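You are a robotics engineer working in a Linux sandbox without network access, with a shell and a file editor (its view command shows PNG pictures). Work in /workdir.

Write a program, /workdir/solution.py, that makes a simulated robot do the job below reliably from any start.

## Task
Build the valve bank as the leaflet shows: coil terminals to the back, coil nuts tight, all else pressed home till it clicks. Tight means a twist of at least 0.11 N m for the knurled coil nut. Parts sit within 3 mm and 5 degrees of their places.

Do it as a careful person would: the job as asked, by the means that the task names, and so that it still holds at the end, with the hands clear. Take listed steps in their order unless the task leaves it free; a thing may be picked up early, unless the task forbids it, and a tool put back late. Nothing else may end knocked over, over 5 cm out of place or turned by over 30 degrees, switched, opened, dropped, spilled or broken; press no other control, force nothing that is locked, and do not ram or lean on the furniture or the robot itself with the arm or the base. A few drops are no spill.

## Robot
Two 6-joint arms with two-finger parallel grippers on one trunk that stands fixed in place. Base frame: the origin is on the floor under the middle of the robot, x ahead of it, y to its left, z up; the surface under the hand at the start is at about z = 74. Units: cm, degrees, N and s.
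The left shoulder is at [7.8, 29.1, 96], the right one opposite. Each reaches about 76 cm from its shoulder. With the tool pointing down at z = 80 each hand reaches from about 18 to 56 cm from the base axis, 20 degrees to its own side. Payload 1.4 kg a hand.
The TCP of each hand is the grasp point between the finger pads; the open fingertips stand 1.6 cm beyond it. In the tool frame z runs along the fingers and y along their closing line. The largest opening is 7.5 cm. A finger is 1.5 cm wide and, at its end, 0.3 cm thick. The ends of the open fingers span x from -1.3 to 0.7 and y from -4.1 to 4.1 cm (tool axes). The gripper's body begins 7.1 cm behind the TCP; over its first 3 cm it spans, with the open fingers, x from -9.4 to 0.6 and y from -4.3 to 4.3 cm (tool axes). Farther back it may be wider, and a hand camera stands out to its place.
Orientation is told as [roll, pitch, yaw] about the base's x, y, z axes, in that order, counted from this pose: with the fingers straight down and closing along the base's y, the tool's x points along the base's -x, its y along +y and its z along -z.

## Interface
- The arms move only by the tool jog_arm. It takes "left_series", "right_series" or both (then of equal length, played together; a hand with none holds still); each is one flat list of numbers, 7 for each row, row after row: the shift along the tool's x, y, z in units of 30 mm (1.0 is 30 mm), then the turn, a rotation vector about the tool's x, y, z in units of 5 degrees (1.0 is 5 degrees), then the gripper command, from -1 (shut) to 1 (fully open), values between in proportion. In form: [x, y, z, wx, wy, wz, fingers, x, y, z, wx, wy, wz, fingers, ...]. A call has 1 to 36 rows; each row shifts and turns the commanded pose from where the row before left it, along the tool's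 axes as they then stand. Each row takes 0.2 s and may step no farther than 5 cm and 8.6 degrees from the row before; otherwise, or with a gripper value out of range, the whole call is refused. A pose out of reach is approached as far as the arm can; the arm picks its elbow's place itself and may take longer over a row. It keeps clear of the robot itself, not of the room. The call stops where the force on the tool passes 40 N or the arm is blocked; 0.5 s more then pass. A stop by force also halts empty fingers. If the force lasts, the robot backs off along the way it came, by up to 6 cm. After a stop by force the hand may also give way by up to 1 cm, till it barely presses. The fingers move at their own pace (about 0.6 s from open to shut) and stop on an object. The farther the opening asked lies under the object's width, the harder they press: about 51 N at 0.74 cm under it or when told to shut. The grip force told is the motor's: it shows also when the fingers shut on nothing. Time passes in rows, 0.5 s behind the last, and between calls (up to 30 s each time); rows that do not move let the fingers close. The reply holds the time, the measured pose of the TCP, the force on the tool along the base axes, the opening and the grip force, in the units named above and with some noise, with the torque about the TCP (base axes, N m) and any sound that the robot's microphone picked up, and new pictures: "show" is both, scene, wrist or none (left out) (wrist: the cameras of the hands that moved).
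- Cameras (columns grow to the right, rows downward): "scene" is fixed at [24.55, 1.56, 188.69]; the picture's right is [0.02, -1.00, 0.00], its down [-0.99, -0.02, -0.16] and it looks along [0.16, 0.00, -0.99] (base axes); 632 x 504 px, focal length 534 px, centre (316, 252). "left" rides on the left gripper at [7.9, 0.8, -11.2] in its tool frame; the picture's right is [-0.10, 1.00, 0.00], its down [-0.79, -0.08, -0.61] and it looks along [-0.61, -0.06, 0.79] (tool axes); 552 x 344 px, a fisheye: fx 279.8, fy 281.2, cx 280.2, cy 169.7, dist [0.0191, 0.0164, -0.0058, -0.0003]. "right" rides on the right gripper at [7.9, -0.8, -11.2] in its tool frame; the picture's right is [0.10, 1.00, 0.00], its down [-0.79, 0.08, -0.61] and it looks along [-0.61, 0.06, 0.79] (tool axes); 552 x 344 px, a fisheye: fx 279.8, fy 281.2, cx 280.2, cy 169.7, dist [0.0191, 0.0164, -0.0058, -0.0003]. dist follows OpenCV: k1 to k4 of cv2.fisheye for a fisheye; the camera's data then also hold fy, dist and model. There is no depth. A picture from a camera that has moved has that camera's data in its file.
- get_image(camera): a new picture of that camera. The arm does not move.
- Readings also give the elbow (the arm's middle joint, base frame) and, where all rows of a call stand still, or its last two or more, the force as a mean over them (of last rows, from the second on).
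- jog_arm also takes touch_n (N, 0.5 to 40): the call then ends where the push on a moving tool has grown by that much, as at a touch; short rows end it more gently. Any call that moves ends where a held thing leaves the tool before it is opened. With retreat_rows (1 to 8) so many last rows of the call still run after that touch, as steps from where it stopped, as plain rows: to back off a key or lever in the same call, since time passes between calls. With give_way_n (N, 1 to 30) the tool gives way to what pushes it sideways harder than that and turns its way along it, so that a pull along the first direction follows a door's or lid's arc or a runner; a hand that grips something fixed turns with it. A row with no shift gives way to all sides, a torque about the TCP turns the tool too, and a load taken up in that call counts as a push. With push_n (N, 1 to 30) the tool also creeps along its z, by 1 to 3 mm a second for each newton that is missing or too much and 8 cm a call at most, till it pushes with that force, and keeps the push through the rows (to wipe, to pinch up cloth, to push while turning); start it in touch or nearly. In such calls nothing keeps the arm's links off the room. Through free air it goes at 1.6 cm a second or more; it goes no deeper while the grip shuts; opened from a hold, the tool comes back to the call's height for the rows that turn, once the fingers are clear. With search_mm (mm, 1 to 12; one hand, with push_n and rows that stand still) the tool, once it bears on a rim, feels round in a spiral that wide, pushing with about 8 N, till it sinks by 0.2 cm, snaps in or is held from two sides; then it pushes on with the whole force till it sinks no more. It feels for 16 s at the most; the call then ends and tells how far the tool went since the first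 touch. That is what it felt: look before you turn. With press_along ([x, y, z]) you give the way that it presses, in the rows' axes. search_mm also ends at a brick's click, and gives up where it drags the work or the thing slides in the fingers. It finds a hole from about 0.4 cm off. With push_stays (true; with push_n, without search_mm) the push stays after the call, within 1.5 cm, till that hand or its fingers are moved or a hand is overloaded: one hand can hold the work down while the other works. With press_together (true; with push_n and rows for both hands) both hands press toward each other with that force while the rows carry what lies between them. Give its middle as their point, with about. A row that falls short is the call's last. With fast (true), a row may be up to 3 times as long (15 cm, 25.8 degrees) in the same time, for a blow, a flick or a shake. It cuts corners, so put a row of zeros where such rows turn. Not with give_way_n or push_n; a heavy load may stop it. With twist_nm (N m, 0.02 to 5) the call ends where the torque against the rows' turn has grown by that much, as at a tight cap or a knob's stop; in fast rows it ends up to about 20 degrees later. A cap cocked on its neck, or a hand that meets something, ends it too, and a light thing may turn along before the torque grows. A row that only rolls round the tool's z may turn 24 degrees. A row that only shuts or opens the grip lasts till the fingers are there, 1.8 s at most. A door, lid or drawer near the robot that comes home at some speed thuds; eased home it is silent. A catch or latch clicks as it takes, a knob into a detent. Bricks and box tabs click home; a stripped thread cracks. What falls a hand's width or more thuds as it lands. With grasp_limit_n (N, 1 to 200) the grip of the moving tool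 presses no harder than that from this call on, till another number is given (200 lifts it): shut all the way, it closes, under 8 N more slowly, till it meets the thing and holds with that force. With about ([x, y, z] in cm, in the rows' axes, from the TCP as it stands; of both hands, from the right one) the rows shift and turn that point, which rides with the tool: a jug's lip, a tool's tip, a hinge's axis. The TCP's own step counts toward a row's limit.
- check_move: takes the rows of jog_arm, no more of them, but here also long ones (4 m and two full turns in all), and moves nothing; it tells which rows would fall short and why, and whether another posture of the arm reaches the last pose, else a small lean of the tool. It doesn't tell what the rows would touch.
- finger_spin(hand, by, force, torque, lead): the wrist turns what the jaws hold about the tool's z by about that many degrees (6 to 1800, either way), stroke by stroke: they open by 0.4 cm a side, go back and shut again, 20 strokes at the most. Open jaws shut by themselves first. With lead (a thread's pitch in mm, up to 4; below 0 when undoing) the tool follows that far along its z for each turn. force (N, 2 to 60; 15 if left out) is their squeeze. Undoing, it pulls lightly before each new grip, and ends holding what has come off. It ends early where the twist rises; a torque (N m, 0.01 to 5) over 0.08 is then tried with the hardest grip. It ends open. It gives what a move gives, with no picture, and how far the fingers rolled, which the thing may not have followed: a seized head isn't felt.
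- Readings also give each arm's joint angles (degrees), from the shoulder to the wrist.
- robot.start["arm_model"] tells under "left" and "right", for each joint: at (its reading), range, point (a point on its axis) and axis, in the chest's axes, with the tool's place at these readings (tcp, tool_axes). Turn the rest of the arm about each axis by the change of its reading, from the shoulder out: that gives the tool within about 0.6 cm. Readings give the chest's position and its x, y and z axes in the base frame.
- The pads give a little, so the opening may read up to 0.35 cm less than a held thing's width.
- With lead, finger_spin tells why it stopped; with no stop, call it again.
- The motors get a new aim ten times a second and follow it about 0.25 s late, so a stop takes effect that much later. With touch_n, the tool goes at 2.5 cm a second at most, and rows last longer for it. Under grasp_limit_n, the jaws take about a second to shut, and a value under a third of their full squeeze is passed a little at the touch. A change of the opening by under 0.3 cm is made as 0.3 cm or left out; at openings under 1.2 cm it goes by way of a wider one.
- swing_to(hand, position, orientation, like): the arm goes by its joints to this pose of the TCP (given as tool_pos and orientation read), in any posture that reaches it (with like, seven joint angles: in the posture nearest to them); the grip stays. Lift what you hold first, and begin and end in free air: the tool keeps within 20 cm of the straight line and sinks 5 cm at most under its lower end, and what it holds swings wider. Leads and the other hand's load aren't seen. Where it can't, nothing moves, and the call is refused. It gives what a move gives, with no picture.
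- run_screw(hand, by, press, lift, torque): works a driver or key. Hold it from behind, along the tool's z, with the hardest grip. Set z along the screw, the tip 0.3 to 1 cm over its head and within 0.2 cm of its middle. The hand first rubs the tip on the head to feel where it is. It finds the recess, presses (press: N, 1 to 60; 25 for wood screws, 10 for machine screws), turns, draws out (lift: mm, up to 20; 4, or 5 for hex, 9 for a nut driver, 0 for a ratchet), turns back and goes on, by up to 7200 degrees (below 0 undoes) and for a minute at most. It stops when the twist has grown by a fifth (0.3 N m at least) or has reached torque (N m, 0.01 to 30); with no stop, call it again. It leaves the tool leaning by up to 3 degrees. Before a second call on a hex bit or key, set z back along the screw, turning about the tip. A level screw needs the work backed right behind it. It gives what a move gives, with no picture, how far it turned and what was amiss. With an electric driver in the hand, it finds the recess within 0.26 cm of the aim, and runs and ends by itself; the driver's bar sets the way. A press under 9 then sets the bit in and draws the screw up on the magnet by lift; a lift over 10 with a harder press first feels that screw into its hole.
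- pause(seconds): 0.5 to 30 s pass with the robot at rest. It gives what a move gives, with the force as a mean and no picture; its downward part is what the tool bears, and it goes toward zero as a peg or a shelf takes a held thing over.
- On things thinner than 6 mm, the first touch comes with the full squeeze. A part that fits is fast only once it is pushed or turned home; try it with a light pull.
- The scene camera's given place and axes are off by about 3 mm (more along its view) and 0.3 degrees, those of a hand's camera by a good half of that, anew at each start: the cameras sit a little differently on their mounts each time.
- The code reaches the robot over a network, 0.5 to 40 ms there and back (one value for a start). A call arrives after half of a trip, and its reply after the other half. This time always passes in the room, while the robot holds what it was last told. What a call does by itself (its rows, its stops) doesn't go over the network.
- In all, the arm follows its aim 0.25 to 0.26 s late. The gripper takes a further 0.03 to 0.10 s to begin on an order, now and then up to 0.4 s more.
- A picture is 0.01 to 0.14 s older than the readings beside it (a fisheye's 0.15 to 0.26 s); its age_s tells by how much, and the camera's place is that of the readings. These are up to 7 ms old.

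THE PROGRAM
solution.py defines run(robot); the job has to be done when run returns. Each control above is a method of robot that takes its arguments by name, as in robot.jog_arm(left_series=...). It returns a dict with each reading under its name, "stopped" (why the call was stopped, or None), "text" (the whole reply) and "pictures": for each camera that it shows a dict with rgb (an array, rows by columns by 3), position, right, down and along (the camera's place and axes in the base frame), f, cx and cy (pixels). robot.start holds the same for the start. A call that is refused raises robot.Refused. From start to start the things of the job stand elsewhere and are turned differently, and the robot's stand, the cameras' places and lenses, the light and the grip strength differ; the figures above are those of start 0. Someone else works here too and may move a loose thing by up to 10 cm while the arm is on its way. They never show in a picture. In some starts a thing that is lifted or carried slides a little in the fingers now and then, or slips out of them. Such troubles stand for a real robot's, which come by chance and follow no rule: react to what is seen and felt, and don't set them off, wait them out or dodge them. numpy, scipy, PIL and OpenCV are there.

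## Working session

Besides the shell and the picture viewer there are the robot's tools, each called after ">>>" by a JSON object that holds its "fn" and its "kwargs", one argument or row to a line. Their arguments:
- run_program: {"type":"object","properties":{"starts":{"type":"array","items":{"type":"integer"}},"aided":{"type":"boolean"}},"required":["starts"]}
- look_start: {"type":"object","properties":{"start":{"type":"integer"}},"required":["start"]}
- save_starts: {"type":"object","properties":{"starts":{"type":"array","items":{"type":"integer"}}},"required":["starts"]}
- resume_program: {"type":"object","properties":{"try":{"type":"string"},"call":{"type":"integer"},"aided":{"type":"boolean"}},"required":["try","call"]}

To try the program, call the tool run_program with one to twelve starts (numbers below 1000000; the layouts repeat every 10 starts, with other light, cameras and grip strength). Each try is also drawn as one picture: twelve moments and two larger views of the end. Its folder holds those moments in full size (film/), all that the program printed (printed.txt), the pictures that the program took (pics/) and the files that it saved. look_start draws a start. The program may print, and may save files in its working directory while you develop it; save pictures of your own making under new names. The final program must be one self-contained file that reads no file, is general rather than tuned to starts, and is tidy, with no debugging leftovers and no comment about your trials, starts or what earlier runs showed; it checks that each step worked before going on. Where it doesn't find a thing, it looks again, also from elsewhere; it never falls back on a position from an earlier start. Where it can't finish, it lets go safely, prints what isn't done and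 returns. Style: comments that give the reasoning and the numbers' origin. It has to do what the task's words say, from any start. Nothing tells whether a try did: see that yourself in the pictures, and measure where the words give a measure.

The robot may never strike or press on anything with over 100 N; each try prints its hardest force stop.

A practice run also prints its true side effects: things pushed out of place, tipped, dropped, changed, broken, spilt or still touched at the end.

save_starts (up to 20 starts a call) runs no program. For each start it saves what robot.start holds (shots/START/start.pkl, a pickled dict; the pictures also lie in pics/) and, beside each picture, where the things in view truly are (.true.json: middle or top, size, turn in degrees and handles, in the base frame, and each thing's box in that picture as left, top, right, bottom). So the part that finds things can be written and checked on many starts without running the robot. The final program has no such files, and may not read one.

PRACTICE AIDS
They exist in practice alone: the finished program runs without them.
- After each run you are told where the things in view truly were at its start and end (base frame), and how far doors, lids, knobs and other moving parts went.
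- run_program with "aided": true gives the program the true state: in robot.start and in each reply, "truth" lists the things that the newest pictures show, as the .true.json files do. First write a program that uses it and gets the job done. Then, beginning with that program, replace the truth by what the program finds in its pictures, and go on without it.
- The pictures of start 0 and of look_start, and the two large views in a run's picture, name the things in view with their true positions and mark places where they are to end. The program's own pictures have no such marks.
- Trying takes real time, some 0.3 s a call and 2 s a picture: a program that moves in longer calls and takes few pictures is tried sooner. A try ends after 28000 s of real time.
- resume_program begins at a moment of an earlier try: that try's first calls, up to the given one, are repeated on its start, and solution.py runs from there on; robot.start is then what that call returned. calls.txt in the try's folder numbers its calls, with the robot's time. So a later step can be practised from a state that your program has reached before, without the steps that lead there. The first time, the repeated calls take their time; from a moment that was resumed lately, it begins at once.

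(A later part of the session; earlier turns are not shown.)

```bash
cd /workdir; cat src/c_see.py
```

```text
# ---------------------------------------------------------------- pictures
UNUSUAL = 0.7           # the weight of an uncommon way of lying, which thus has to match clearly better


class Picture:
    """A picture and its camera (pinhole or fisheye)."""

    def __init__(self, data, camera=None):
        self.rgb = data["rgb"]
        axes = Rotation.from_matrix(np.column_stack([data["right"], data["down"], data["along"]]))
        self.pose = pose(axes.as_matrix(), data["position"]) if camera is None else camera
        self.focal = np.array([data["f"], data.get("fy", data["f"])])
        self.centre = np.array([data["cx"], data["cy"]]) - 0.5
        self.bend = np.array(data["dist"]) if data.get("model") == "fisheye" else None
        self.blurred = {}

    def stretch(self, angle):
        return 1 + angle ** 2 * np.polyval(self.bend[::-1], angle ** 2)

    def pixels(self, points):
        """Pixels of points in the camera's frame."""
        if self.bend is None:
            return points[..., :2] / points[..., 2:] * self.focal + self.centre
        angle = np.arctan2(norm(points[..., :2]), points[..., 2])[..., None]
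        return unit(points[..., :2]) * angle * self.stretch(angle) * self.focal + self.centre

    def project(self, points):
        return self.pixels(carry(inverse(self.pose), points))

    def rays(self, pixels):
        """Directions of pixels in the camera's frame."""
        flat = (np.asarray(pixels, float) - self.centre) / self.focal
        if self.bend is None:
            return unit(np.concatenate([flat, np.ones_like(flat[..., :1])], axis=-1))
        angle = radius = norm(flat)[..., None]
        for _ in range(4):
            angle = radius / self.stretch(angle)
        return np.concatenate([unit(flat) * np.sin(angle), np.cos(angle)], axis=-1)

    def on_level(self, pixels, z):
        way = self.rays(pixels) @ self.pose[:3, :3].T
        return self.pose[:3, 3] + way * (z - self.pose[2, 3]) / way[..., 2:]

    def smooth(self, sigma):
        if sigma not in self.blurred:
            self.blurred[sigma] = cv2.GaussianBlur(self.rgb.astype(np.float32), (0, 0), sigma)
        return self.blurred[sigma]


def sample(image, pixels):
    """Interpolated values of an image at an array of pixels."""
    flat = pixels.reshape(-1, 2).astype(np.float32)
    grid = np.resize(flat, (len(flat) // 512 + 1, 512, 2))
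    out = cv2.remap(image, grid[..., 0], grid[..., 1], cv2.INTER_LINEAR, borderMode=cv2.BORDER_REPLICATE)
    return out.reshape((-1,) + image.shape[2:])[:len(flat)].reshape(pixels.shape[:-1] + image.shape[2:])



class Edges:
    """The visible edges of some things in a picture: points, pixels, normals and expected changes of colour."""

    def __init__(self, picture, things, others, spacing):
        eye, points, ways = picture.pose[:3, 3], [], []
        for solid, place in things:
            local = carry(inverse(place), eye)
            p, w = solid.outline(local, spacing * norm(solid.points - local).min() / picture.focal[0])
            points.append(carry(place, p))
            ways.append(w @ place[:3, :3].T)
        points, ways, scene = np.vstack(points), np.vstack(ways), things + others
        pixels = picture.project(points)
        keep = ((pixels > 4) & (pixels < np.array(picture.rgb.shape[1::-1]) - 5)).all(axis=1)
        keep[keep] = trace(scene, eye, unit(points[keep] - eye))[0] > norm(points[keep] - eye) - 0.06
        points, pixels = points[keep], pixels[keep]
        normals = unit((picture.project(points + 0.01 * ways[keep]) - pixels)[:, ::-1] * [-1, 1])
        (far_a, a, face_a), (far_b, b, face_b), (_, before, _), (_, beyond, _) = [
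            trace(scene, eye, picture.rays(pixels + k * normals) @ picture.pose[:3, :3].T) for k in (-1.3, 1.3, -4, 4)]
        change = COLOUR[b] - COLOUR[a]
        # Steel mirrors its surroundings and may look lighter or darker than what lies beside it.
        sure = (norm(change) > 0.45) & (((a != PAINT["steel"]) & (b != PAINT["steel"])) | (norm(change) > 1.7))
        crease = (face_a != face_b) | (np.abs(np.minimum(far_a, 999) - np.minimum(far_b, 999)) > 0.5)
        # An edge right beside something nearer, or a faint one beside a bold one, would be taken for that.
        keep = np.abs(np.minimum(far_a, far_b) - norm(points - eye)) < 0.7
        keep &= sure | (((a != b) | crease) & (before == a) & (beyond == b))
        self.points, self.pixels, self.normals = points[keep], pixels[keep], normals[keep]
        self.sure, self.change = sure[keep], unit(change[keep])

    def response(self, steps):
        """How well colour steps (edges by places by RGB) match what each edge should show."""
        return np.where(self.sure[:, None], np.einsum("esc,ec->es", steps, self.change), 0.7 * norm(steps))

    def measure(self, picture, reach):
        """Pixels along each normal to the best matching edge within reach, and its strength from 0 to 1."""
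        along = np.arange(-reach - 1, reach + 1.01, 0.5)
        lines = self.pixels[:, None] + along[:, None] * self.normals[:, None]
        aside = (self.normals[:, ::-1] * [-1, 1])[:, None]
        values = sum(sample(picture.smooth(0.6), lines + k * aside) for k in (-1, 0, 1)) / 3
        r = self.response((values[:, 4:] - values[:, :-4]) / (values.mean(axis=1, keepdims=True) + 25))
        peaks = (r[:, 1:-1] >= r[:, :-2]) & (r[:, 1:-1] > r[:, 2:])
        merit = peaks * np.sqrt(np.maximum(r[:, 1:-1], 0)) * np.exp(-0.75 * (along[3:-3] / reach) ** 2)
        best, edge = merit.argmax(axis=1) + 1, np.arange(len(r))
        before, top, after = r[edge, best - 1], r[edge, best], r[edge, best + 1]
        offsets = along[best + 2] + 0.25 * (before - after) / np.minimum(before - 2 * top + after, -1e-6)
        strength = np.clip((top - 0.04) / 0.25, 0, 1) * (merit.max(axis=1) > 0)
        return np.where(strength > 0, offsets, 0), strength

    def vote(self, picture, reach):
        """As measure, but for the shift and turn of the whole outline that matches best."""
        logs = np.log(picture.smooth(1.5) + 25)
        slopes = [cv2.Sobel(logs, -1, 1, 0) / 8, cv2.Sobel(logs, -1, 0, 1) / 8]
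        grid = np.arange(-reach, reach + 0.1, 2.0)
        shifts = np.stack(np.meshgrid(grid, grid), axis=-1).reshape(-1, 2)
        swirl = (self.pixels - self.pixels.mean(axis=0))[:, ::-1] * [-1, 1]
        best, turns = (-np.inf, None), int(0.07 * norm(swirl).mean() * min(1, reach / 30) / 3)
        for k in range(-turns, turns + 1):
            moves = shifts + (swirl * 3 * k / norm(swirl).mean())[:, None]
            steps = sum(sample(slopes[a], self.pixels[:, None] + moves) * self.normals[:, a, None, None] for a in (0, 1))
            votes = np.clip(self.response(steps), -0.1, 0.12) * np.where(self.sure, 1, 0.5)[:, None]
            score = votes.mean(axis=0) * (1 - 0.15 * (norm(shifts) / reach) ** 2)
            if score.max() > best[0]:
                best = score.max(), moves[:, score.argmax()]
        return (best[1] * self.normals).sum(axis=1), np.ones(len(self.pixels))


def spread(*sigmas, axes=np.eye(3)):
    """Covariance of a pose that is known to so many cm and degrees along the given axes."""
    frame = np.kron(np.eye(2), axes[:3, :3])
    return frame @ np.diag(np.square(sigmas)) @ frame.T


class Fit:
    """Moves a rigid group of things about a centre until its edges match a picture.

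    doubt is the covariance of that motion; reach is how many pixels off the first guess may be.
    Gives the motion, the weight of what was seen, and the share of the edges that matched.
    """

    def __init__(self, picture, things, others, centre, doubt, reach=10, spacing=4, guess=(0, 0, 0)):
        def motion(s):
            return moved(shift(centre), s) @ shift(-centre)

        step, prior, fine = np.r_[guess, 0.0, 0, 0], np.linalg.inv(doubt), [4, 2.5, 2]
        self.motion, self.weight, self.share, self.count = motion(step), np.zeros((6, 6)), 0.0, 0
        for stage, width in enumerate(([reach, 7] if reach > 20 else [reach] if reach > 4 else []) + fine):
            voting = stage == 0 and reach > 4
            edges = Edges(picture, [(s, self.motion @ p) for s, p in things], others, spacing * (1 + voting * reach / 30))
            if len(edges.points) < 10:
                return
            offsets, strength = (edges.vote if voting else edges.measure)(picture, width)
            points, goal = carry(inverse(self.motion), edges.points), edges.pixels + offsets[:, None] * edges.normals
            for k in range(5):
                misses = np.array([((picture.project(carry(motion(step + d), points)) - goal) * edges.normals).sum(axis=1)
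                                   for d in np.vstack([np.zeros(6), 1e-3 * np.eye(6)])])
                miss, slope = misses[0], (misses[1:] - misses[0]).T / 1e-3
                # Neighbouring points err alike, so each counts as if it were good to 1.5 px only.
                trust = strength / 2.25 / (1 + (miss / (99 if voting else max(0.6, width / 2 * 0.7 ** k))) ** 2) ** 2
                self.weight = slope.T @ (slope * trust[:, None])
                damping = np.diag([4, 4, 4, 1, 1, 1.0]) * voting
                step = step - np.linalg.solve(self.weight + prior + damping, slope.T @ (trust * miss) + prior @ step)
            self.motion = motion(step)
        self.step, self.share, self.count = step, np.mean(strength * (np.abs(miss) < 1)), len(miss)
        self.edges, self.matched = edges, strength * (np.abs(miss) < 1) #DEBUG


def lattice(centre, half, pitch):
    """Level grid of points, rows along x, reaching at least half cm each way."""
    steps = np.arange(-int(half / pitch), int(half / pitch) + 1) * pitch
    return np.stack(np.meshgrid(steps, steps, [0.0], indexing="ij"), axis=-1)[:, :, 0] + centre


def tone(logs):
    """Brightness, and two colour differences that shade hardly changes."""
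    return logs.mean(axis=-1), np.stack([logs[..., 0] - logs[..., 1], logs[..., 2] - logs[..., 1]], axis=-1)


class Finder:
    """Finds things that rest on the bench by the colours that a picture shows against the known ones."""

    def __init__(self, picture, known, bench):
        self.picture, self.known, self.bench, self.eye = picture, known, bench, picture.pose[:3, 3]
        # The bare bench serves as the grey card for this picture's exposure and colour cast.
        spots = picture.on_level(lattice([picture.centre[0], picture.centre[1], 0], 310, 10)[..., :2], TABLE).reshape(-1, 3)
        spots = spots[self.in_view(spots) & bench(spots)]
        spots = spots[np.isinf(trace(known, self.eye, unit(spots - self.eye))[0])]
        seen = sample(picture.smooth(1.0), picture.project(spots)) if len(spots) > 20 else [PAINTS["bench"][:3]]
        self.gain = np.float32(PAINTS["bench"][:3] / np.median(seen, axis=0))

    def in_view(self, points):
        pixels = self.picture.project(points)
        return ((pixels > 1) & (pixels < np.array(self.picture.rgb.shape[1::-1]) - 2)).all(axis=-1)

    def evidence(self, points, top, kind):
        """Log odds, for each paint, that a point shows it on a kind of thing rather than what is known to lie there."""
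        seen = sample(self.picture.smooth(0.5), self.picture.project(points))
        light, hue = tone(np.log(seen * self.gain + 25))
        hue *= np.clip((235 - seen.min(axis=-1, keepdims=True)) / 20, 0, 1)          # burnt-out pixels have no hue
        likely = []
        for (*_, gloss), mean_light, mean_hue in zip(PAINTS.values(), *tone(COLOUR)):
            # Shade and sheen wash a colour out, but hardly shift it sideways.
            way, grain = unit(mean_hue + 1e-4), 0.01 + 2.5 / np.exp(mean_light)
            along, across = np.hypot(grain, 0.26 * norm(mean_hue)), np.hypot(grain, 0.08 * norm(mean_hue))
            off = hue - mean_hue * np.clip(1 - 1.4 * (light - mean_light), 0.5, 1.05)[..., None]
            far = ((light - mean_light) / gloss) ** 2 + (off @ way / along) ** 2 + (off @ (way[::-1] * [1, -1]) / across) ** 2
            likely.append((1 + far / 6) ** -4.5 / (gloss * along * across) + 2.0)
        likely, rays = np.array(likely, np.float32), unit(points - self.eye)
        far, paint, _ = [a.reshape(light.shape) for a in trace(self.known, self.eye, rays.reshape(-1, 3))]
        # What is known may be a little off its place, or in shade.
        near = ndimage.maximum_filter(paint == np.arange(len(PAINTS))[:, None, None], (1, 3, 3))
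        likely[0] = behind = np.maximum((likely * near).max(axis=0), 0.1 * likely.max(axis=0) * np.isfinite(far))
        odds = np.clip(np.log(likely / (0.9 * behind + 0.1 * likely[1:].mean(axis=0))), -3, 4)
        # A nut hardly differs from the bench but for its hole, which is darker than all of the ring round it.
        pitch = norm(points[0, 1] - points[0, 0])
        ring = np.abs(norm(lattice(0, 0.7 + pitch, pitch)) - 0.68) < pitch / 2
        dip = np.clip(ndimage.minimum_filter(light, footprint=ring) - light - 0.05, 0, 0.5)
        odds[PAINT["hole"]] += 30 * dip * ~near[[PAINT["hole"], PAINT["black"], PAINT["grey"]]].any(axis=0)
        if kind is NUT_KIND:
            # On its edge it mirrors the bench's own colour, but is patchy where the bench is smooth.
            even = cv2.medianBlur(np.uint8(np.clip(100 * light - 320, 0, 255)), 2 * int(2 / pitch) + 1) / 100 + 3.2
            patchy = ndimage.gaussian_filter(np.abs(light - even) * (odds[PAINT["steel"]] > -2), 0.15 / pitch)
            bare = ~ndimage.maximum_filter(np.isfinite(far), 2 * int(0.6 / pitch) + 1)
            odds[PAINT["steel"]] += 25 * np.clip(patchy - 0.025, 0, 0.1) * bare
        hidden = np.isfinite(far) & (self.eye[2] + np.minimum(far, 999) * rays[..., 2] > top) | near[PAINT["paper"]]
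        foot = self.eye + rays * ((TABLE - self.eye[2]) / rays[..., 2:])
        return odds * (self.in_view(points) & ~hidden & self.bench(foot))

    def search(self, kind, around, reach, rests=None, yaws=None, level=TABLE):
        """The best pose within reach of a spot, with its score (log odds times cm²) and that score per cm²."""
        solid, best = kind.solid, (-np.inf, 0.0, None)
        pitch = min(solid.radius ** 0.7 / 7.5, 0.5)
        for k in range(len(kind.rests)) if rests is None else rests:
            rest = kind.rests[k]
            height = carry(rest, solid.points)[:, 2].max()
            centre = np.array([around[0], around[1], level + height / 2])
            tries = np.arange(0, 360, 7.5 if solid.radius > 2.5 else 15) if yaws is None else yaws
            poses = shift(around[0], around[1], level) @ spin(EZ, np.array(tries[:1] if kind.round and abs(rest[2, 2]) > 0.99 else tries, float)) @ rest
            tips = carry(poses, solid.points[::7]) - self.eye
            half = min(np.abs(self.eye + tips * (centre[2] - self.eye[2]) / tips[..., 2:] - centre).max() + 3 * pitch, 3 * solid.radius)
            rays = unit(lattice(centre, half, pitch) - self.eye)
            size = len(rays)
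            far, paints, _ = map(np.array, zip(*[kind.look(p, self.eye).cast(carry(inverse(p), self.eye), rays.reshape(-1, 3) @ p[:3, :3])
                                                 for p in poses]))
            inside, paints = np.isfinite(far).reshape(-1, size, size), paints.reshape(-1, size, size)
            paints = np.where(inside, paints, np.where(ndimage.maximum_filter(inside, (1, 5, 5)), 0, -1))
            used = np.unique(paints[paints >= 0])
            odds = self.evidence(lattice(centre, half + reach, pitch), level + 0.8 * height, kind)[used]
            shape, count = (fft.next_fast_len(odds.shape[1]),) * 2, odds.shape[1] - size + 1
            masks = (paints[:, None] == used[:, None, None]).astype(np.float32)
            # Small features (a hole, a label, a tube) tell the most, so they count more than their area.
            masks *= np.where(used > 0, np.clip(inside.sum() / masks.sum(axis=(0, 2, 3)) / 3, 1, 2.5), 1)[:, None, None]
            scores = fft.irfft2((fft.rfft2(odds.astype(np.float32), shape) * fft.rfft2(masks, shape).conj()).sum(axis=1), shape)
            scores = scores[:, :count, :count] * pitch ** 2 * (1 if k < kind.usual else UNUSUAL)
            yaw, i, j = np.unravel_index(scores.argmax(), scores.shape)
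            if scores.max() > best[0]:
                offset = (np.array([i, j]) - (count - 1) / 2) * pitch
                best = scores.max(), scores.max() / max(inside[yaw].sum() * pitch ** 2, 1), shift(*offset, 0) @ poses[yaw]
        return best

    def two_faced(self, kind, place):
        """Whether a lying part looks the same either way round from here.

        A nut always does; a stopper does if seen along its axis, when its stem hides behind the cap or mirrors it.
        """
        end_on = abs(place[:3, 2] @ unit(self.eye - place[:3, 3])) > 0.65
        return abs(place[2, 2]) < 0.1 and (kind is NUT_KIND or kind is STOPPER and end_on)

    def identify(self, thing, reach, level):
        """The pose of a part near where it was (or None), and how sure that is.

        Colours tell where it is, but the outline which way up it lies. Sureness is the colours' match times
        the share of the outline that shows: mostly over 1 for a part, but down to 0.2 for a nut on its edge.
        """
        kind, rest = thing.kind, thing.kind.rest_of(thing.pose)
        found = {k: self.search(kind, thing.middle, reach, [k], level=level) for k in range(len(kind.rests))}
        if kind is COIL_KIND:
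            # Its outline is much the same upside down; the colours then match 1.3 times as well, else 1.03 at most.
            del found[0 if found[3][0] > 1.12 * UNUSUAL * found[0][0] else 3]
        # Glare may mimic a white feature at a part's other end, so the turn that it had before competes as well.
        again = [self.search(kind, thing.middle, reach, [rest], [kind.yaw_of(thing.pose)], level)] if rest in found and not kind.round else []
        found = list(found.values()) + again
        best, top = (-1.0, None, 0.0), max(score for score, _, _ in found)
        for score, match, place in sorted(found, key=lambda f: -f[0]):
            if match > 0.2 and score > 0.5 * top:
                if self.two_faced(kind, place) and place[:3, 2] @ thing.pose[:3, 2] < 0:
                    place = place @ OVER[kind]
                slack = spread(0.3, 0.3, 0.4, 1, 1, 8)
                fit = Fit(self.picture, [(kind.look(place, self.eye), place)], self.known, carry(place, kind.solid.middle), slack, 7, 2.5)
                merit = fit.share * fit.count / (fit.count + 20) + 0.4 * score / top + 0.07 * (kind.rest_of(place) == rest)
                log('      rest',kind.rest_of(place),score,match,fit.share,fit.count) #DEBUG
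                best = (merit, place, match * fit.share) if merit > best[0] else best
        return best[1:]

    def seeds(self, kind, paint, centre, reach):
        """The spots of about a kind's size that are richest in a paint, best first."""
        points = lattice([centre[0], centre[1], TABLE + (3.6 if kind is GAUGE else 1.2)], reach, 0.3)      # its dial stands high
        odds = np.maximum(self.evidence(points, TABLE + 9, kind)[PAINT[paint]], 0)
        # Taking off the wider surroundings keeps patches of glare from ranking high.
        rich = np.subtract(*[ndimage.gaussian_filter(odds, kind.solid.radius * k) for k in (1.2, 4)])
        peaks = np.argwhere((rich == ndimage.maximum_filter(rich, 5)) & (rich > 0.05))
        return [points[i, j] for i, j in sorted(peaks, key=lambda p: -rich[tuple(p)])]
```

```bash
cd /workdir; cat src/e_arm.py
```

```text
# ---------------------------------------------------------------- the arms
# Link lengths, from robot.start["arm_model"]: the shoulder is 2 cm off the first joint's axis,
# then come the upper arm, the cranked forearm, the wrist link and the TCP, 4.41 cm off the roll axis.
SHOULDER, UPPER, FORE, WRIST = 2.0, 26.4, np.array([24.5, 6.0]), 7.4
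TCP = pose([[0, 0, 1], [0, 1, 0], [-1, 0, 0]], [16.63, 0, -4.41])
DOWN = pose(np.diag([-1.0, 1.0, -1.0]))             # the tool pose that reads [0, 0, 0]
JOINTS = [0, 1, 3, 4, 5, 6]                         # the third of the seven readings is a dummy
# Degrees by which each joint stops short of its aim (friction), and its droop, as the readings show them.
STICK = np.array([0.25, 1.35, 0.95, 0.75, 0.78, 0.82])
DROOP = np.array([0.0, 0.25, 0.2, 0.0, 0.0, 0.0])
# Share of that lag by which a link trails its own motor, as the hand camera shows it; of any more lag, FLEX.
GIVE, FLEX = np.array([0.50, 0.06, 0.05, 0.18, 0.25, 0.52]), 0.08
# A pulse of one row starts to move a wrist joint at this many degrees, and moves it by this share of the rest.
PULSE_START, PULSE_GAIN = np.array([1.6, 1.25, 1.15]), np.array([0.68, 0.45, 0.45])
SPRING = np.array([80.0, 80, 80, 11, 10, 7])              # N m per radian that the aim leads, from the force readings
PARK = np.array([95.0, -5.0, 105.0, 75.0, 0.0, 0.0])   # pointing sideways, out of the scene camera's way


class Arm:
    """One arm: kinematics, moves that allow for friction, and a running estimate of its true pose.

    Joint angles are kept with the signs of the right arm and with the wrist's 90 degrees taken off.
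    """

    def __init__(self, robot, side):
        self.robot, self.side = robot, side
        model, chest = robot.start["arm_model"][side], np.array(robot.start["chest position"])
        mirror = np.sign(model["axis"][0][2])
        self.signs = np.array([mirror, 1, 1, 1, -mirror, mirror])
        self.zero = np.array([0, 0, 0, 0, 90.0, 0])
        self.limits = np.sort((np.array(model["range"])[JOINTS].T - self.zero) * self.signs, axis=0)
        self.base = chest + [model["point"][0][0], model["point"][0][1], model["point"][1][2]]
        self.outward = np.sign(self.base[1])
        self.grip, self.q, self.heard, self.halted = 1.0, None, "", ""
        self.pops = []                                          # where the hand was when a push fit came out
        self.fits = [] #DEBUG
        self.edges = np.array([-STICK, STICK]) - DROOP          # how far the aim must lead to move a joint either way
        self.pulses = np.array([PULSE_START, PULSE_START])
        # Unknowns of the true pose and their spread: 6 joint offsets, sag of three joints, GIVE's error,
        # the shoulder's place, the camera's mount, and a remainder that holds only near the last look.
        self.spread = np.r_[1.0, 1.0, 1.5, 2.0, 1.5, 3.0, [0.08, 0.15, 0.5], [0.15, 0.04, 0.04, 0.1, 0.15, 0.15],
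                            [0.6] * 3, [0.15] * 3, [0.2] * 3, [0.12] * 3, [0.25] * 3]
        self.errors, self.doubt = np.zeros(len(self.spread)), np.diag(self.spread ** 2)
        self.note(robot.start)
        self.aim = self.q.copy()
        self.aim_pose = self.read.copy()
        self.mount = inverse(self.read) @ Picture(robot.start["pictures"][side]).pose

    def frames(self, q):
        """Poses of the six joints and of the TCP."""
        q = np.asarray(q, float)
        out = [shift(self.base) @ spin(EZ, q[..., 0])]
        for link, axis, angle in (((SHOULDER, 0, 0), EY, q[..., 1]), ((0, 0, UPPER), EY, q[..., 2] - 90),
                                  ((FORE[0], 0, FORE[1]), EY, q[..., 3]), ((WRIST, 0, 0), EZ, q[..., 4]),
                                  ((0, 0, 0), EX, q[..., 5])):
            out.append(out[-1] @ pose(turn(np.multiply.outer(angle, axis)), link))
        return out + [out[-1] @ TCP]

    def forward(self, q):
        return self.frames(q)[-1]

    def silhouette(self):
        joints = np.array(self.frames(self.q))[[1, 2, 3, 4, 6], :3, 3]
        return [(LIMB, shift(p)) for a, b in zip(joints, joints[1:]) for p in np.linspace(a, b, int(norm(b - a) / 8) + 2)]

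    def jacobian(self, q):
        """cm and degrees at the TCP for each degree of each joint."""
        frames = np.array(self.frames(q))
        axes = frames[np.arange(6), :3, [2, 1, 1, 1, 2, 0]]
        return np.vstack([np.radians(np.cross(axes, frames[6, :3, 3] - frames[:6, :3, 3])).T, axes.T])

    def solve(self, tool):
        """Joint angles (elbow up) for TCP poses; NaN where the arm is too short."""
        hand = tool @ inverse(TCP)
        wrist = hand[..., :3, 3] - self.base
        q1 = np.degrees(np.arctan2(wrist[..., 1], wrist[..., 0]))
        r = turn(np.multiply.outer(-q1, EZ)) @ hand[..., :3, :3]
        pitch = np.arctan2(-r[..., 2, 0], r[..., 0, 0])
        q5 = np.degrees(np.arcsin(np.clip(r[..., 1, 0], -1, 1)))
        q6 = np.degrees(np.arctan2(-r[..., 1, 2], r[..., 1, 1]))
        out = norm(wrist[..., :2]) - SHOULDER - WRIST * np.cos(pitch)
        up = wrist[..., 2] + WRIST * np.sin(pitch)
        fore, crank = norm(FORE), np.arctan2(FORE[0], FORE[1])
        cosine = (out ** 2 + up ** 2 - UPPER ** 2 - fore ** 2) / (2 * UPPER * fore)
        bend = np.arccos(np.where(np.abs(cosine) < 1, cosine, np.nan))
        q2 = np.degrees(np.arctan2(out, up) - np.arctan2(fore * np.sin(bend), UPPER + fore * np.cos(bend)))
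        q3 = np.degrees(bend - crank) + 90
        return np.stack([q1, q2, q3, np.degrees(pitch) - q2 - q3 + 90, q5, q6], axis=-1)

    def room(self, q):
        """Degrees left to the nearest joint limit; the elbow's is where it is nearly straight."""
        low = np.maximum(self.limits[0], [-125, -30, 20, -88, -70, -118])
        high = np.minimum(self.limits[1], [125, 118, 150, 88, 70, 118])
        return np.nan_to_num(np.minimum(q - low, high - q), nan=-99).min(axis=-1)

    # -- the true pose

    def bias(self, q, errors):
        """What the links' angles have beyond the readings; the sag grows with each joint's lever."""
        reach = np.radians(np.cumsum(q[..., 1:4], axis=-1))
        lever = np.stack([9 * np.sin(reach[..., 0]) + 5 * np.sin(reach[..., 1]), 5 * np.sin(reach[..., 1]),
                          np.sin(reach[..., 2])], axis=-1)
        out = np.broadcast_to(errors[:6], q.shape).copy()
        out[..., 1:4] += (errors[6:9] + [0.06, 0.1, 0.5]) * lever
        return out

    def true_pose(self, q, lag=0.0, errors=None):
        e = self.errors if errors is None else errors
        play = np.clip(lag, -1.4 * STICK, 1.4 * STICK)
        tool = self.forward(q + self.bias(q, e) + (GIVE + e[9:15]) * play + FLEX * (lag - play))
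        return pose(turn(e[27:30]) @ tool[..., :3, :3], tool[..., :3, 3] + e[15:18] + e[24:27])

    def expect(self, picture, spot):
        """Allows for the bench's frame being as far off as the scene camera's 0.3 cm and 0.3 degrees make it at a spot."""
        way = picture.pose[:3, 3] - spot
        self.doubt[15:17, 15:17] = np.eye(2) * (np.hypot(0.3, np.radians(0.3) * norm(way)) / unit(way)[2]) ** 2

    def lens(self, errors=None):
        """The camera in the tool's frame."""
        return moved(self.mount, (self.errors if errors is None else errors)[18:24])

    @property
    def tool(self):
        return self.true_pose(self.q, self.q - self.aim)

    def joints_for(self, tool):
        """The readings at which the tool truly has this pose."""
        e = self.errors
        links = self.solve(pose(turn(-e[27:30]) @ tool[..., :3, :3], tool[..., :3, 3] - e[15:18] - e[24:27]))
        return links - self.bias(links - self.bias(links, e), e)

    def observe(self, picture, things, others, centre, slack, guess=(0, 0, 0), carried=False, least=0.35):
        """Fits things in a picture, and shares what is amiss between the arm's unknowns and their own slack.

        This is a Kalman update. It gives the fit, whose motion then leads to the things' true poses, or None.
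        """
        tool = self.tool

        def seen(e):
            now = self.true_pose(self.q, self.q - self.aim, e)
            motion = picture.pose @ inverse(now @ self.lens(e)) @ (now @ inverse(tool) if carried else np.eye(4))
            return gap(shift(centre), motion @ shift(centre))

        picture.pose = tool @ self.lens()
        slope = np.array([seen(self.errors + 1e-3 * d) for d in np.eye(len(self.errors))]).T / 1e-3
        doubt = slope @ self.doubt @ slope.T + slack
        reach = np.clip(2.5 * np.sqrt(np.trace(doubt[:3, :3])) * picture.focal[0] / norm(centre - picture.pose[:3, 3]), 5, 44)
        size = max(solid.radius for solid, _ in things)
        fit, ray = None, unit(centre - picture.pose[:3, 3])
        # Distance shows only as size, so a poor fit is tried again from nearer and from farther.
        for depth in (0, -0.9, 0.9):
            if fit is None or fit.share < 0.55:
                again = Fit(picture, things, others, centre, doubt, 7 if np.any(guess) else reach, np.clip(size, 2, 5), guess + depth * ray)
                fit = again if fit is None or again.share > fit.share + 0.08 else fit
        log('      obs',len(things),round(size,1),'reach',round(reach),'share',round(fit.share,2),fit.count,getattr(fit,'step',None)); self.fits.append(fit) #DEBUG
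        if fit.share < least or fit.count < 20:
            return None
        gain = self.doubt @ slope.T @ np.linalg.inv(doubt)
        self.errors = self.errors + gain @ fit.step
        self.doubt = self.doubt - gain @ (doubt - np.linalg.inv(np.linalg.inv(doubt) + fit.weight)) @ gain.T
        before, picture.pose = picture.pose, self.tool @ self.lens()
        fit.motion = picture.pose @ inverse(before) @ fit.motion
        return fit

    def note(self, reply):
        """Takes in a reply's readings."""
        self.reply, side = reply, self.side
        self.width = reply[side + "_grip_width"]
        sounds = " ".join(line for line in reply["text"].splitlines() if line.startswith("heard"))
        self.heard += sounds
        self.pops += [reply[side + "_tool_pos"]] * ("pop" in sounds)
        if extra(reply) and self.q is not None: log('   !!',extra(reply)) #DEBUG
        rotation = Rotation.from_euler("xyz", reply[side + "_orientation"], degrees=True).as_matrix()
        self.read = pose(rotation, reply[side + "_tool_pos"]) @ DOWN
        q = (np.array(reply[side + "_joint angles"])[JOINTS] - self.zero) * self.signs
        # The joints are told to 0.1 degree only; the pose, told to 0.1 mm, refines them.
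        slope, trust = self.jacobian(q), np.diag([9.0, 9, 9, 1, 1, 1])
        q = q + np.linalg.solve(slope.T @ trust @ slope + np.eye(6), slope.T @ trust @ gap(self.forward(q), self.read))
        if self.q is not None:
            # The remainder fades over some 20 degrees of joint travel.
            keep = np.ones(len(self.errors))
            keep[24:] = np.exp(-norm(q - self.q) / 20)
            self.errors = self.errors * keep
            self.doubt = self.doubt * np.outer(keep, keep) + np.diag(self.spread ** 2 * (1 - keep ** 2))
        self.q = q

    # -- moving

    def send(self, aims, grip=None, rest=0, **options):
        """Plays joint aims as rows, then rest rows that stand still."""
        self.grip = self.grip if grip is None else grip
        rows, poses = [], [self.aim_pose]
        for tool in list(self.forward(np.array(aims))) if len(aims) else []:
            step = inverse(poses[-1]) @ tool
            rows.append(np.r_[step[:3, 3] / 3, turn_of(step) / 5, self.grip])
            poses.append(tool)
        rows += [np.r_[np.zeros(6), self.grip]] * rest
        poses += poses[-1:] * rest
        for first in range(0, len(rows), 36):
            series = [round(float(v), 5) for row in rows[first:first + 36] for v in row]
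            self.note(self.robot.jog_arm(**{self.side + "_series": series}, **options))
            text = self.reply["text"]
            self.halted = self.reply["stopped"] or ("short" if "commanded pose is now" in text or "out of reach" in text else "")
            if self.halted or "push_n" in options:
                return self.reset_aim()
            self.aim_pose = poses[min(first + 36, len(rows))]
            self.aim = self.solve(self.aim_pose)

    def reset_aim(self):
        """Sets the commanded pose anew, by a swing to where the tool already is.

        A stop or a push leaves that pose unknown, and over some hundred rows it drifts by millimetres.
        """
        aim = self.forward(self.slack())
        angles = Rotation.from_matrix((aim @ DOWN)[:3, :3]).as_euler("xyz", degrees=True)
        try:
            self.note(self.robot.swing_to(hand=self.side, position=aim[:3, 3].tolist(), orientation=angles.tolist(),
                                          like=self.reply[self.side + "_joint angles"]))
        except self.robot.Refused:
            log('   REFUSED swing') #DEBUG
            aim = self.read if self.halted else self.aim_pose
        self.aim_pose, self.aim = aim, self.solve(aim)

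    def follow(self, path, speed=4.0, push=0.0, **options):
        """Runs through joint postures, leading each joint by its friction. speed is in cm a row, push in N downward."""
        aims, q, lead = [], self.q, np.clip(self.aim - self.q, *self.edges)
        for goal in path:
            probe = self.forward(np.linspace(q, goal, 7))
            length = 6 * max(norm(np.diff(probe[:, :3, 3], axis=0)).max() / speed,
                             norm(turn_of(inverse(probe[:-1]) @ probe[1:])).max() / min(2 * speed, 7.0))
            count = max(1, int(np.ceil(length)))
            # A joint that hardly has to move is left as it is.
            lead = np.where(np.abs(goal - q) > 0.1, self.lead(goal - q), lead)
            aims += list(np.linspace(q, goal, count + 1)[1:] + lead + self.springs(goal, -push * EZ, np.zeros(3)))
            q, way = goal, goal - q
        self.send(self.paced(aims), **options)
        if not self.halted and not push:
            # The lag scatters from move to move, so the rule follows it only slowly.
            self.edges += 0.12 * (self.aim - self.q - self.edges) * np.array([way < -0.3, way > 0.3])
            self.edges = np.clip(self.edges, *np.array([[-2 * STICK, 0.3 * STICK], [-0.3 * STICK, 2 * STICK]]) - DROOP)

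    def lead(self, way):
        return np.where(way > 0, self.edges[1], self.edges[0])

    def paced(self, aims):
        """The aims within the joints' ranges and split into steps that a row may take."""
        out = [self.aim]
        for aim in np.clip(aims, np.maximum(self.limits[0] + 0.5, [-180, -90, 16, -90, -90, -180]), self.limits[1] - 0.5):
            step = gap(*self.forward(np.array([out[-1], aim])))
            count = int(max(norm(step[:3]) / 4.7, norm(step[3:]) / 8.1)) + 1
            out += list(np.linspace(out[-1], aim, count + 1)[1:])
        return out[1:]

    def line(self, goal, step=1.0):
        """Joint postures along the straight line to a true TCP pose."""
        start = self.true_pose(self.q)
        way = gap(start, goal)
        count = int(max(norm(way[:3]) / step, norm(way[3:]) / (8 * step))) + 1
        path = self.joints_for(np.array([moved(start, way * k / count) for k in range(1, count + 1)]))
        if self.room(path).min() < -3:
            raise Snag("out of reach")
        return path

    def slope_at(self, point, q=None):
        """As jacobian, for a point that rides with the tool."""
        q = self.q if q is None else q
        slope = self.jacobian(q)
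        slope[:3] += np.radians(np.cross(slope[3:].T, self.true_pose(q)[:3, :3] @ point)).T
        return slope

    def springs(self, q, force, point):
        """The lag at which the motors push a point that rides with the tool with a force (N along the base's axes)."""
        return np.degrees(force @ np.degrees(self.slope_at(point, q)[:3]) / 100 / SPRING) if force.any() else np.zeros(6)

    def slack(self):
        """The aim midway between the friction's edges, at which the aim's own scatter stirs no joint."""
        return self.q + self.edges.mean(axis=0)

    def over(self, goal, point, height):
        """The pose from which the shoulder alone swings a point of the tool down by height cm to the goal."""
        q = self.joints_for(goal)
        if self.room(q) < -3:
            raise Snag("out of reach")
        return self.true_pose(q + np.eye(6)[1] * height / self.slope_at(point, q)[2, 1])

    def raised(self, tool, height):
        """The pose straight above, as the shoulder and the wrist's pitch reach it while the elbow stays as it is."""
        q = self.joints_for(tool)
        if self.room(q) < -3:
            raise Snag("out of reach")
        for _ in range(4):
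            q[[1, 3]] += np.linalg.lstsq(self.jacobian(q)[:3, [1, 3]], height / 4 * EZ, rcond=None)[0]
        return self.true_pose(q)

    def poise(self, goal, point, height, level, within, twist):
        """Stops height cm (give or take level) above a goal, where the shoulder alone swings a point onto its place.

        The big joints stick and jump by millimetres, so the last of the miss is taken out with pulses of the wrist.
        twist is the turn about the vertical, in degrees, that does no harm. Tells whether the hand had to move.
        """
        over = self.over(goal, point, max(height, 0.5))
        trust, runs = np.diag(np.array([within, within, np.inf, 2.0, 2.0, twist]) ** -2.0), 0
        boost = 0.0
        for k in range(12):
            slope = self.slope_at(point)
            miss = gap(self.true_pose(self.q) @ shift(point), goal @ shift(point))
            high, arc = -miss[2] - height, slope[:, 1] / slope[2, 1]
            miss, wrist = miss - arc * miss[2], slope[:, 3:] - np.outer(arc, slope[2, 3:])
            log('      poise',high+height,miss,self.aim-self.q) #DEBUG
            aside = norm(miss[:2]) > within * (1 + k // 4 / 3) or abs(miss[5]) > twist
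            if runs < 3 and (abs(high) > 2.5 or norm(miss[:2]) > 0.8 or norm(miss[3:5]) > 3 + runs):
                runs += 1
                self.follow(self.line(over), 1.0, rest=3)
            elif high < -level or high > level and not aside:
                # Short swings tend to fall short by 1 to 3 mm.
                boost = np.clip(boost * (boost * high > 0) + 0.1 * np.sign(high), -0.5, 0.5)
                self.lower(high + boost, point)
                self.relax()
            elif aside:
                self.pulse(np.linalg.solve(wrist.T @ trust @ wrist + 0.3 * np.eye(3), wrist.T @ trust @ miss))
            else:
                break
            if self.halted:
                raise Snag("the arm was stopped")
        return k > 0

    def pulse(self, step):
        """Moves the wrist joints a little by a brief kick of their aims, and learns how hard a kick each needs."""
        step = np.clip(step, -1.3, 1.3) * (np.abs(step) > 0.06)
        way, before = ((step > 0).astype(int), np.arange(3)), self.q
        kick = np.sign(step) * self.pulses[way] + step / PULSE_GAIN
        self.send(self.paced([self.slack() + np.r_[0, 0, 0, kick], self.slack() + np.r_[0, 0, 0, step]]))
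        short = np.sign(step) * (step - (self.q - before)[3:])
        self.pulses[way] = np.clip(self.pulses[way] + 0.55 * short, 0.7, 3.2)
        log('      pulse',step,self.q-before,self.pulses.ravel()) #DEBUG

    def lower(self, depth, point):
        """Swings down by the shoulder alone; what the tool meets stops it softly, at about 3 N for each cm too many."""
        step = depth / -self.slope_at(point)[2, 1]
        aims = np.tile(self.slack(), (int(abs(depth) / 0.6) + 2, 1))
        aims[:, 1] = self.q[1] + self.lead(step)[1] + np.linspace(0, step, len(aims))
        b=self.q #DEBUG
        self.send(self.paced(aims), rest=1)
        log('      lower',depth,step,self.q-b,self.edges[:,1]) #DEBUG

    def relax(self):
        """Takes all push off, so that nothing jumps when the hand lets go; a loaded arm springs back in stages."""
        for _ in range(3):
            before = self.q
            self.send(self.paced([self.slack()]))
            if np.abs(self.q - before).max() < 0.3:
                break

    def pressing(self, force, point):
        """The aim that pushes a point that rides with the tool down with so many N."""
        lag = self.springs(self.q, -force * EZ, point)
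        return self.q + lag + np.where(np.abs(lag) > 0.2, self.lead(lag), 0)

    def press(self, point, forces):
        """Pushes down harder step by step, till something clicks home or the arm can give no more."""
        for force in forces:
            if self.clicked() or self.width < 0.3 and self.thing:
                break
            aim = self.pressing(force, point)
            self.send(self.paced([aim]), rest=1)
            log('      press',force,carry(self.tool,point),self.reply[self.side+'_ft_force'],self.width,self.heard,self.halted) #DEBUG
            # A stem binds if the push is a little aslant; swaying it round by 3 N finds the straight one.
            if force >= 20 and not self.clicked() and not self.halted:
                self.send(self.paced(np.vstack([aim + self.springs(self.q, 3 * spin(EZ, ROUND[::2])[:, :3, 0], point), aim])), rest=1)
                log('      press',force+100,carry(self.tool,point),self.reply[self.side+'_ft_force'],self.width,self.heard,self.halted) #DEBUG
            if self.halted:
                break

    def clicked(self):
        return "snap" in self.heard or "click" in self.heard

    def open(self, width):
        self.send([], grip=min(width / 3.75 - 1, 1.0), rest=3)

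    def shut(self, force=200):
        self.send([], grip=-1.0, rest=3, grasp_limit_n=force)

    def look(self):
        """A picture at rest, with the best estimate of the camera's pose."""
        self.reset_aim()
        self.send([], rest=1, show="wrist")
        pictures = self.reply["pictures"] or self.robot.get_image(camera=self.side)["pictures"]
        # Even at rest, the play in the joints lets the remainder drift a little from look to look.
        self.doubt[24:, 24:] += np.diag((0.15 * self.spread[24:]) ** 2)
        picture = Picture(pictures[self.side], self.tool @ self.lens())
        self.fits=[]; REC.append(dict(tag=TAG[0],t=self.reply['time'],side=self.side,held=getattr(self,'held',None),pic=small(pictures[self.side]),pose=picture.pose,tool=self.tool,q=self.q,aim=self.aim,width=self.width,truth=self.reply.get('truth'),fits=self.fits,errors=self.errors)); log('    look',len(REC)-1,TAG[0],self.reply['time']) #DEBUG
        return picture
```

```bash
cd /workdir; cat src/f_room.py; cat dev/d1.py dev/sv.py; ls; sed -n 245,256p src/h_hand.py
```

```text
# ---------------------------------------------------------------- the bench
CELL, CORNER, CELLS = 0.2, np.array([-10.0, -110.0]), (550, 1000)      # the height map's grid
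# What a part may lie on: the bench, the manifold's foot, the rack, the deck, the plate and a valve.
LEVELS = TABLE + np.array([0, 0.6, 2.0, DECK, DECK + 1.8, DECK + BODY])


def cells(points):
    index = np.clip((points[..., :2] - CORNER) / CELL + 0.5, 0, np.array(CELLS) - 1).astype(int)
    return index[..., 0], index[..., 1]


def height_map(things):
    """The top of the bench and of these things, cell by cell."""
    out = np.full(CELLS, TABLE, np.float32)
    for thing in things:
        rim = cells(carry(thing.pose, thing.kind.solid.points))
        i, j = np.mgrid[rim[0].min():rim[0].max() + 1, rim[1].min():rim[1].max() + 1].reshape(2, -1)
        eyes = np.column_stack([CORNER[0] + i * CELL, CORNER[1] + j * CELL, np.full(len(i), 150.0)])
        drop = thing.kind.solid.cast(carry(inverse(thing.pose), eyes), np.tile(-thing.pose[2, :3], (len(i), 1)))[0]
        out[i, j] = np.maximum(out[i, j], 150 - drop)
    return out


def widened(heights, margin):
    size = 2 * int(round(margin / CELL)) + 1
    return cv2.dilate(heights, cv2.getStructuringElement(cv2.MORPH_ELLIPSE, (size, size)))


class Thing:
    """Something on the bench, with its best known pose."""

    def __init__(self, kind, place, faint=False):
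        self.kind, self.pose, self.faint = kind, place, faint
        self.vague = kind is STOPPER            # whether a close look has yet to show where its stem points

    @property
    def middle(self):
        return carry(self.pose, self.kind.solid.middle)


def shapes(things):
    return [(thing.kind.solid, thing.pose) for thing in things]


class Bench:
    """What lies where. The manifold, as the scene camera first shows it, fixes the frame for both arms."""

    def __init__(self, picture, arms):
        # The bench is 80 by 120 cm, with the manifold near its middle and square to it.
        finder = Finder(picture, arms, lambda p: (np.abs(p[..., 0] - 54) < 36) & (np.abs(p[..., 1] + 8) < 50))
        _, match, place = finder.search(MANIFOLD, (50, -8), 20, yaws=np.arange(-15, 16, 3))
        for _ in range(2):
            fit = Fit(picture, [(MANIFOLD.solid, place)], arms, place[:3, 3], spread(1, 1, 0.01, 0.01, 0.01, 3), reach=8)
            place = fit.motion @ place
        if match < 1 or fit.share < 0.5:
            raise Snag("the manifold is not in sight")
        self.manifold, self.centre = Thing(MANIFOLD, place), place[:3, 3] + [4, 0, 0]
        self.fixed, self.built, self.loose = [self.manifold], [], []
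        self.finder, self.arms, self.floor = finder, arms, height_map(self.fixed)
        self.mirages = []           # parts that a close look did not bear out
        self.failed = []            # tool poses at which a grip or a drag went wrong

    def covers(self, points):
        """Whether points lie over the bench, short of the 83 cm that no fingertip gets beyond."""
        return (18 < points[..., 0]) & (points[..., 0] < 83) & (np.abs(points[..., 1] - self.manifold.pose[1, 3]) < 59)

    def things(self, *but):
        return [thing for thing in self.fixed + self.built + self.loose if thing not in but]

    def at_hand(self, kind):
        return [thing for thing in self.loose if thing.kind is kind]

    def is_new(self, thing, chances=1):
        """Whether no such part is known here, nor has been looked for in vain so often."""
        known, missed = [sum(t.kind is thing.kind and norm(t.middle - thing.middle) < 1.7 for t in things)
                         for things in (self.things(), self.mirages)]
        return not known and missed < chances

    def proof_needed(self, thing, place):
        """The sureness that bears a part out at a place: the edges and shadows of other things reach 0.4, the bare bench 0.1."""
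        crowded = widened(height_map(self.things(thing)), 2.6)[cells(carry(place, thing.kind.solid.middle))] > TABLE
        return 0.45 if crowded else 0.18

    def shunned(self, tools):
        """A price for tool poses like those that went wrong before."""
        return sum(4.0 * (norm(tools[:, :3, 3] - tool[:3, 3]) < 3) * (norm(turn_of(inverse(tool) @ tools)) < 25) for tool in self.failed)

    def free_spots(self, thing, count):
        """Well spread spots near the robot, and well inside the bench, where a part can be set down with the most room."""
        free = ndimage.distance_transform_edt(height_map(self.things(thing)) < TABLE + 0.1) * CELL - thing.kind.solid.radius
        across = np.arange(-45, 46.0) + self.manifold.pose[1, 3]
        spots = np.stack(np.meshgrid(np.arange(28, 45.0), across, [TABLE]), axis=-1).reshape(-1, 3)
        room, out = free[cells(spots)], []
        merit = np.where(room > 0.8, np.minimum(room, 5) - np.abs(spots - [36, 0, 0]) @ [0.05, 0.03, 0], -np.inf)
        while len(out) < count and merit.max() > -np.inf:
            out.append(spots[merit.argmax()])
            merit[norm(spots - out[-1]) < 7] = -np.inf
        return np.array(out)

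    def search(self, finder, kind, seed, reach):
        """As Finder.search, on the bench and on whatever else along the line of sight to a seed could bear a part."""
        found, ray = [], finder.eye - seed
        for level in LEVELS[:1 if kind is RACK else None]:
            spot = seed + ray * (level - TABLE) / ray[2]
            if level == TABLE or (np.abs(self.floor[cells(lattice(spot, 1.5, 0.75))] - level) < 0.15).any():
                score, match, place = finder.search(kind, spot, reach, level=level)
                borne = kind is RACK or abs(self.floor[cells(carry(place, kind.solid.middle))] - level) < 0.2
                found.append((score * (1 if borne else 0.6), match, place))
        return max(found, key=lambda f: f[0])

    def candidates(self, kind, count):
        """What the last survey's picture shows that is most like so many things of a kind: match and thing, best first."""
        finder, found = self.finder, []
        finder.known = shapes(self.things()) + self.arms
        for spot in finder.seeds(kind, kind.paint, self.centre, 60)[:5 * count + 2] if count > 0 else []:
            # A seed's height is known to 0.7 cm, which counts the more, the lower the camera looks.
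            ray = spot - finder.eye
            found.append(self.search(finder, kind, spot, 1 + kind.solid.radius / 3 - 0.7 * norm(ray[:2]) / ray[2]))
        # True parts mostly match by over 2; seen from less than 35 degrees above the bench, anything may.
        return [(match, Thing(kind, place, faint=match < 2 or unit(finder.eye - place[:3, 3])[2] < 0.57))
                for _, match, place in sorted(found, key=lambda f: -f[0])]

    def settled(self, thing):
        """The thing, moved to where its outline shows in the last survey's picture."""
        slack = spread(0.3, 0.3, 0.01, 0.01, 0.01, 4)
        thing.pose = Fit(self.finder.picture, shapes([thing]), self.finder.known, thing.middle, slack, 4, 1.5).motion @ thing.pose
        return thing

    def seek(self, wanted, before=()):
        """Finds what is missing of the wanted kinds: clear matches first, then parts that were seen before, then faint ones."""
        for least, kind in itertools.product((1.25, 0.35), filter(wanted.count, PARTS)):
            # The bank's shaded channels and glints mimic parts with a match of up to 1.5.
            found = [thing for match, thing in self.candidates(kind, wanted.count(kind) - len(self.at_hand(kind)))
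                     if match > (least if self.floor[cells(thing.middle)] == TABLE else 1.7)]
            # From afar a nut looks the same either way up, so one that was seen upside down is kept as it was.
            known = [t for t in before if t.kind is kind]
            overturned = [t for t in known if kind is NUT_KIND and t.pose[2, 2] < -0.9]
            for thing in overturned + [t for t in found if not t.faint] + known + found:
                if len(self.at_hand(kind)) < wanted.count(kind) and self.is_new(thing):
                    log('   found',kind.name,thing.middle,'kept' if thing in before else 'faint' if thing.faint else 'clear',kind.rest_of(thing.pose)) #DEBUG
                    self.loose.append(thing if thing in before else self.settled(thing))

    def survey(self, picture, arms, wanted):
        """Finds the leaflet, the rack and the wanted kinds anew."""
        self.finder, self.arms = Finder(picture, shapes([self.manifold] + self.built) + arms, self.covers), arms
        leaflet = self.finder.search(LEAFLET, self.centre + [25, 0, 0], 16, yaws=np.arange(-12, 13, 3))[2]
        before, self.loose = self.loose, []
        self.fixed = [self.manifold, Thing(LEAFLET, leaflet), Thing(PLATFORM, np.eye(4))]
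        self.fixed += [self.settled(rack) for match, rack in self.candidates(RACK, 1)[:1] if match > 0.35]
        self.floor = height_map([t for t in self.fixed + self.built if t.kind in (MANIFOLD, RACK, PLATE, *VALVES)])
        self.seek(wanted, before)

    def suspects(self, kind):
        """Spots where the last survey shows something like a part: a list for the open bench, and one for the rest."""
        paint = "steel" if kind is NUT_KIND else kind.paint             # a nut on its edge shows no hole
        self.finder.known = shapes(self.things()) + self.arms
        spots = self.finder.seeds(kind, paint, self.centre, 60)
        taken = widened(height_map(self.things()), 0.8) > TABLE
        return [[spot for spot in spots if taken[cells(spot)] == near][:6] for near in (False, True)]
# d1.py RUN lookidx x y : drag options for the thing nearest x y, with the map after stock-taking
from sv import *
G['say']=lambda *a,**k:print(*a)
def setup(run,idx):
    d=glob.glob('/workdir/runs/'+run+'*')[0]; R=pickle.load(open(d+'/rec.pkl','rb')); M=pickle.load(open(d+'/map.pkl','rb'))
    F=Fake(int(d[-1])); hands=[Hand(F,s) for s in ('left','right')]
    for h in hands:
        h.errors=[r for r in R[:idx+1] if r['side']==h.side][-1]['errors']; h.errors[24:]=0
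    B=Bench(pic(R[0]),[]); K={k.name:k for k in PARTS+[MANIFOLD,RACK,LEAFLET,PLATFORM]}
    T=[Thing(K[n],p) for n,p in M]; B.fixed=[t for t in T if t.kind not in PARTS]; B.manifold=B.fixed[0]; B.loose=[t for t in T if t.kind in PARTS]
    for h in hands: h.bench=B
    J=Job.__new__(Job); J.bench=B; J.hands=hands; J.steps=leaflet_steps(); J.cleared=[]
    for s in J.steps: s.locate(B.manifold.pose)
    return J,B,hands,R
if __name__=='__main__':
  for run,idx in (('037_start68',18),('037_start78',15),('036_start58',19)):
    J,B,hands,R=setup(run,idx)
    t=min(B.loose,key=lambda t:norm(t.middle[:2]-[70,-56])); print(run,t.kind.name,t.middle,'R',norm((t.middle-hands[1].base-hands[1].errors[15:18])[:2]),[(o.kind.name,o.middle.round(1)) for o in B.things(t) if norm(o.middle-t.middle)<22])
    st=min(B.things(t),key=lambda o:norm(o.middle-t.middle))
    for label,others in (('all',B.things(t)),('nostopper',B.things(t,st)),('bare',[])):
        sp=Space(others,TABLE); print(label,'pick',pick_price(hands,others,t),pick_price(hands,others,t,True))
        for L in (4,6,10):
            out=[]
            for a in range(105,226,15):
                way=L*spin(EZ,a)[:3,0]; p,tool,f=hands[1].drag_pose(sp,t,way)
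                out.append(f"{a}:{p:.0f}{'T' if f>2 else ''}({np.degrees(np.arccos(-tool[2,2])):.0f})")
            print('  ',L,' '.join(out))
# offline surveys: sv.py RUN_startN:idx ...
from lib import *
import re,time
G=load(); OUT=[]; G['log']=lambda *a:OUT.append(a); globals().update(G)
np.set_printoptions(precision=1,suppress=True,linewidth=200)
def pic(r): return Picture({**r['pic'],'rgb':cv2.imdecode(np.frombuffer(r['pic']['rgb'],np.uint8),1)},r.get('pose'))
C={}
def state(run,idx):
    d=glob.glob('/workdir/runs/'+run+'*')[0]
    if d not in C: R=pickle.load(open(d+'/rec.pkl','rb')); C[d]=R,Bench(pic(R[0]))
    R,B=C[d]; steps=leaflet_steps(); B.built=[]; B.loose=[]; B.mirages=[]
    for s in steps: s.locate(B.manifold.pose)
    for l in open(d+'/log.txt'):
        if l.startswith(f'    look {idx} '): break
        m=re.match(r'    pressed (.*) True (True|False)',l)
        if m:
            s=next(s for s in steps if s.name==m[1])
            if not s.thing: s.thing=Thing(s.kind,s.seat); B.built.append(s.thing)
    return R,B,steps
def truth(r):
    T=r['truth']; T=T['things'] if isinstance(T,dict) else T
    return T or []
if __name__=='__main__':
  for a in sys.argv[1:]:
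    run,idx=a.split(':'); R,B,steps=state(run,int(idx)); OUT.clear(); t0=time.time()
    B.survey(pic(R[int(idx)]),[s.kind for s in steps if not s.thing])
    print(a,round(time.time()-t0,1),' | '.join(f"{o[1][:6]} {o[2]} {o[3]} r{o[4]}" for o in OUT if 'found' in o[0] and (os.environ.get('A') or o[1]=='nut')))
__pycache__
dev
pics
runs
shots
solution.py
src
start0
v
        either, slack = [self.held, self.held @ OVER[NUT_KIND]], spread(0.15, 0.04, 0.2, 0.5, 3, 0.5, axes=self.tool)
        same, other = [Fit(picture, [(NUT_KIND.look(place, picture.pose[:3, 3]), place)], self.others()[:-1],
                           carry(self.tool, self.pinch), slack, 8, 2).share for place in self.tool @ either]
        # A collar that faces the camera may match a plain face as well, but a plain face matches a collar 0.2 worse.
        bias = np.clip(0.3 * self.held[:3, 2] @ unit(self.mount[:3, 3] - self.pinch), -0.11, 0.11)
        log('      collar',same,other,bias) #DEBUG
        self.held = either[int(other > max(same + 0.03 - bias, 0.4))]
        return self.held is either[0]

    # -- picking up and setting down

    def grasp(self, thing, tool, point, width, gap_):
```

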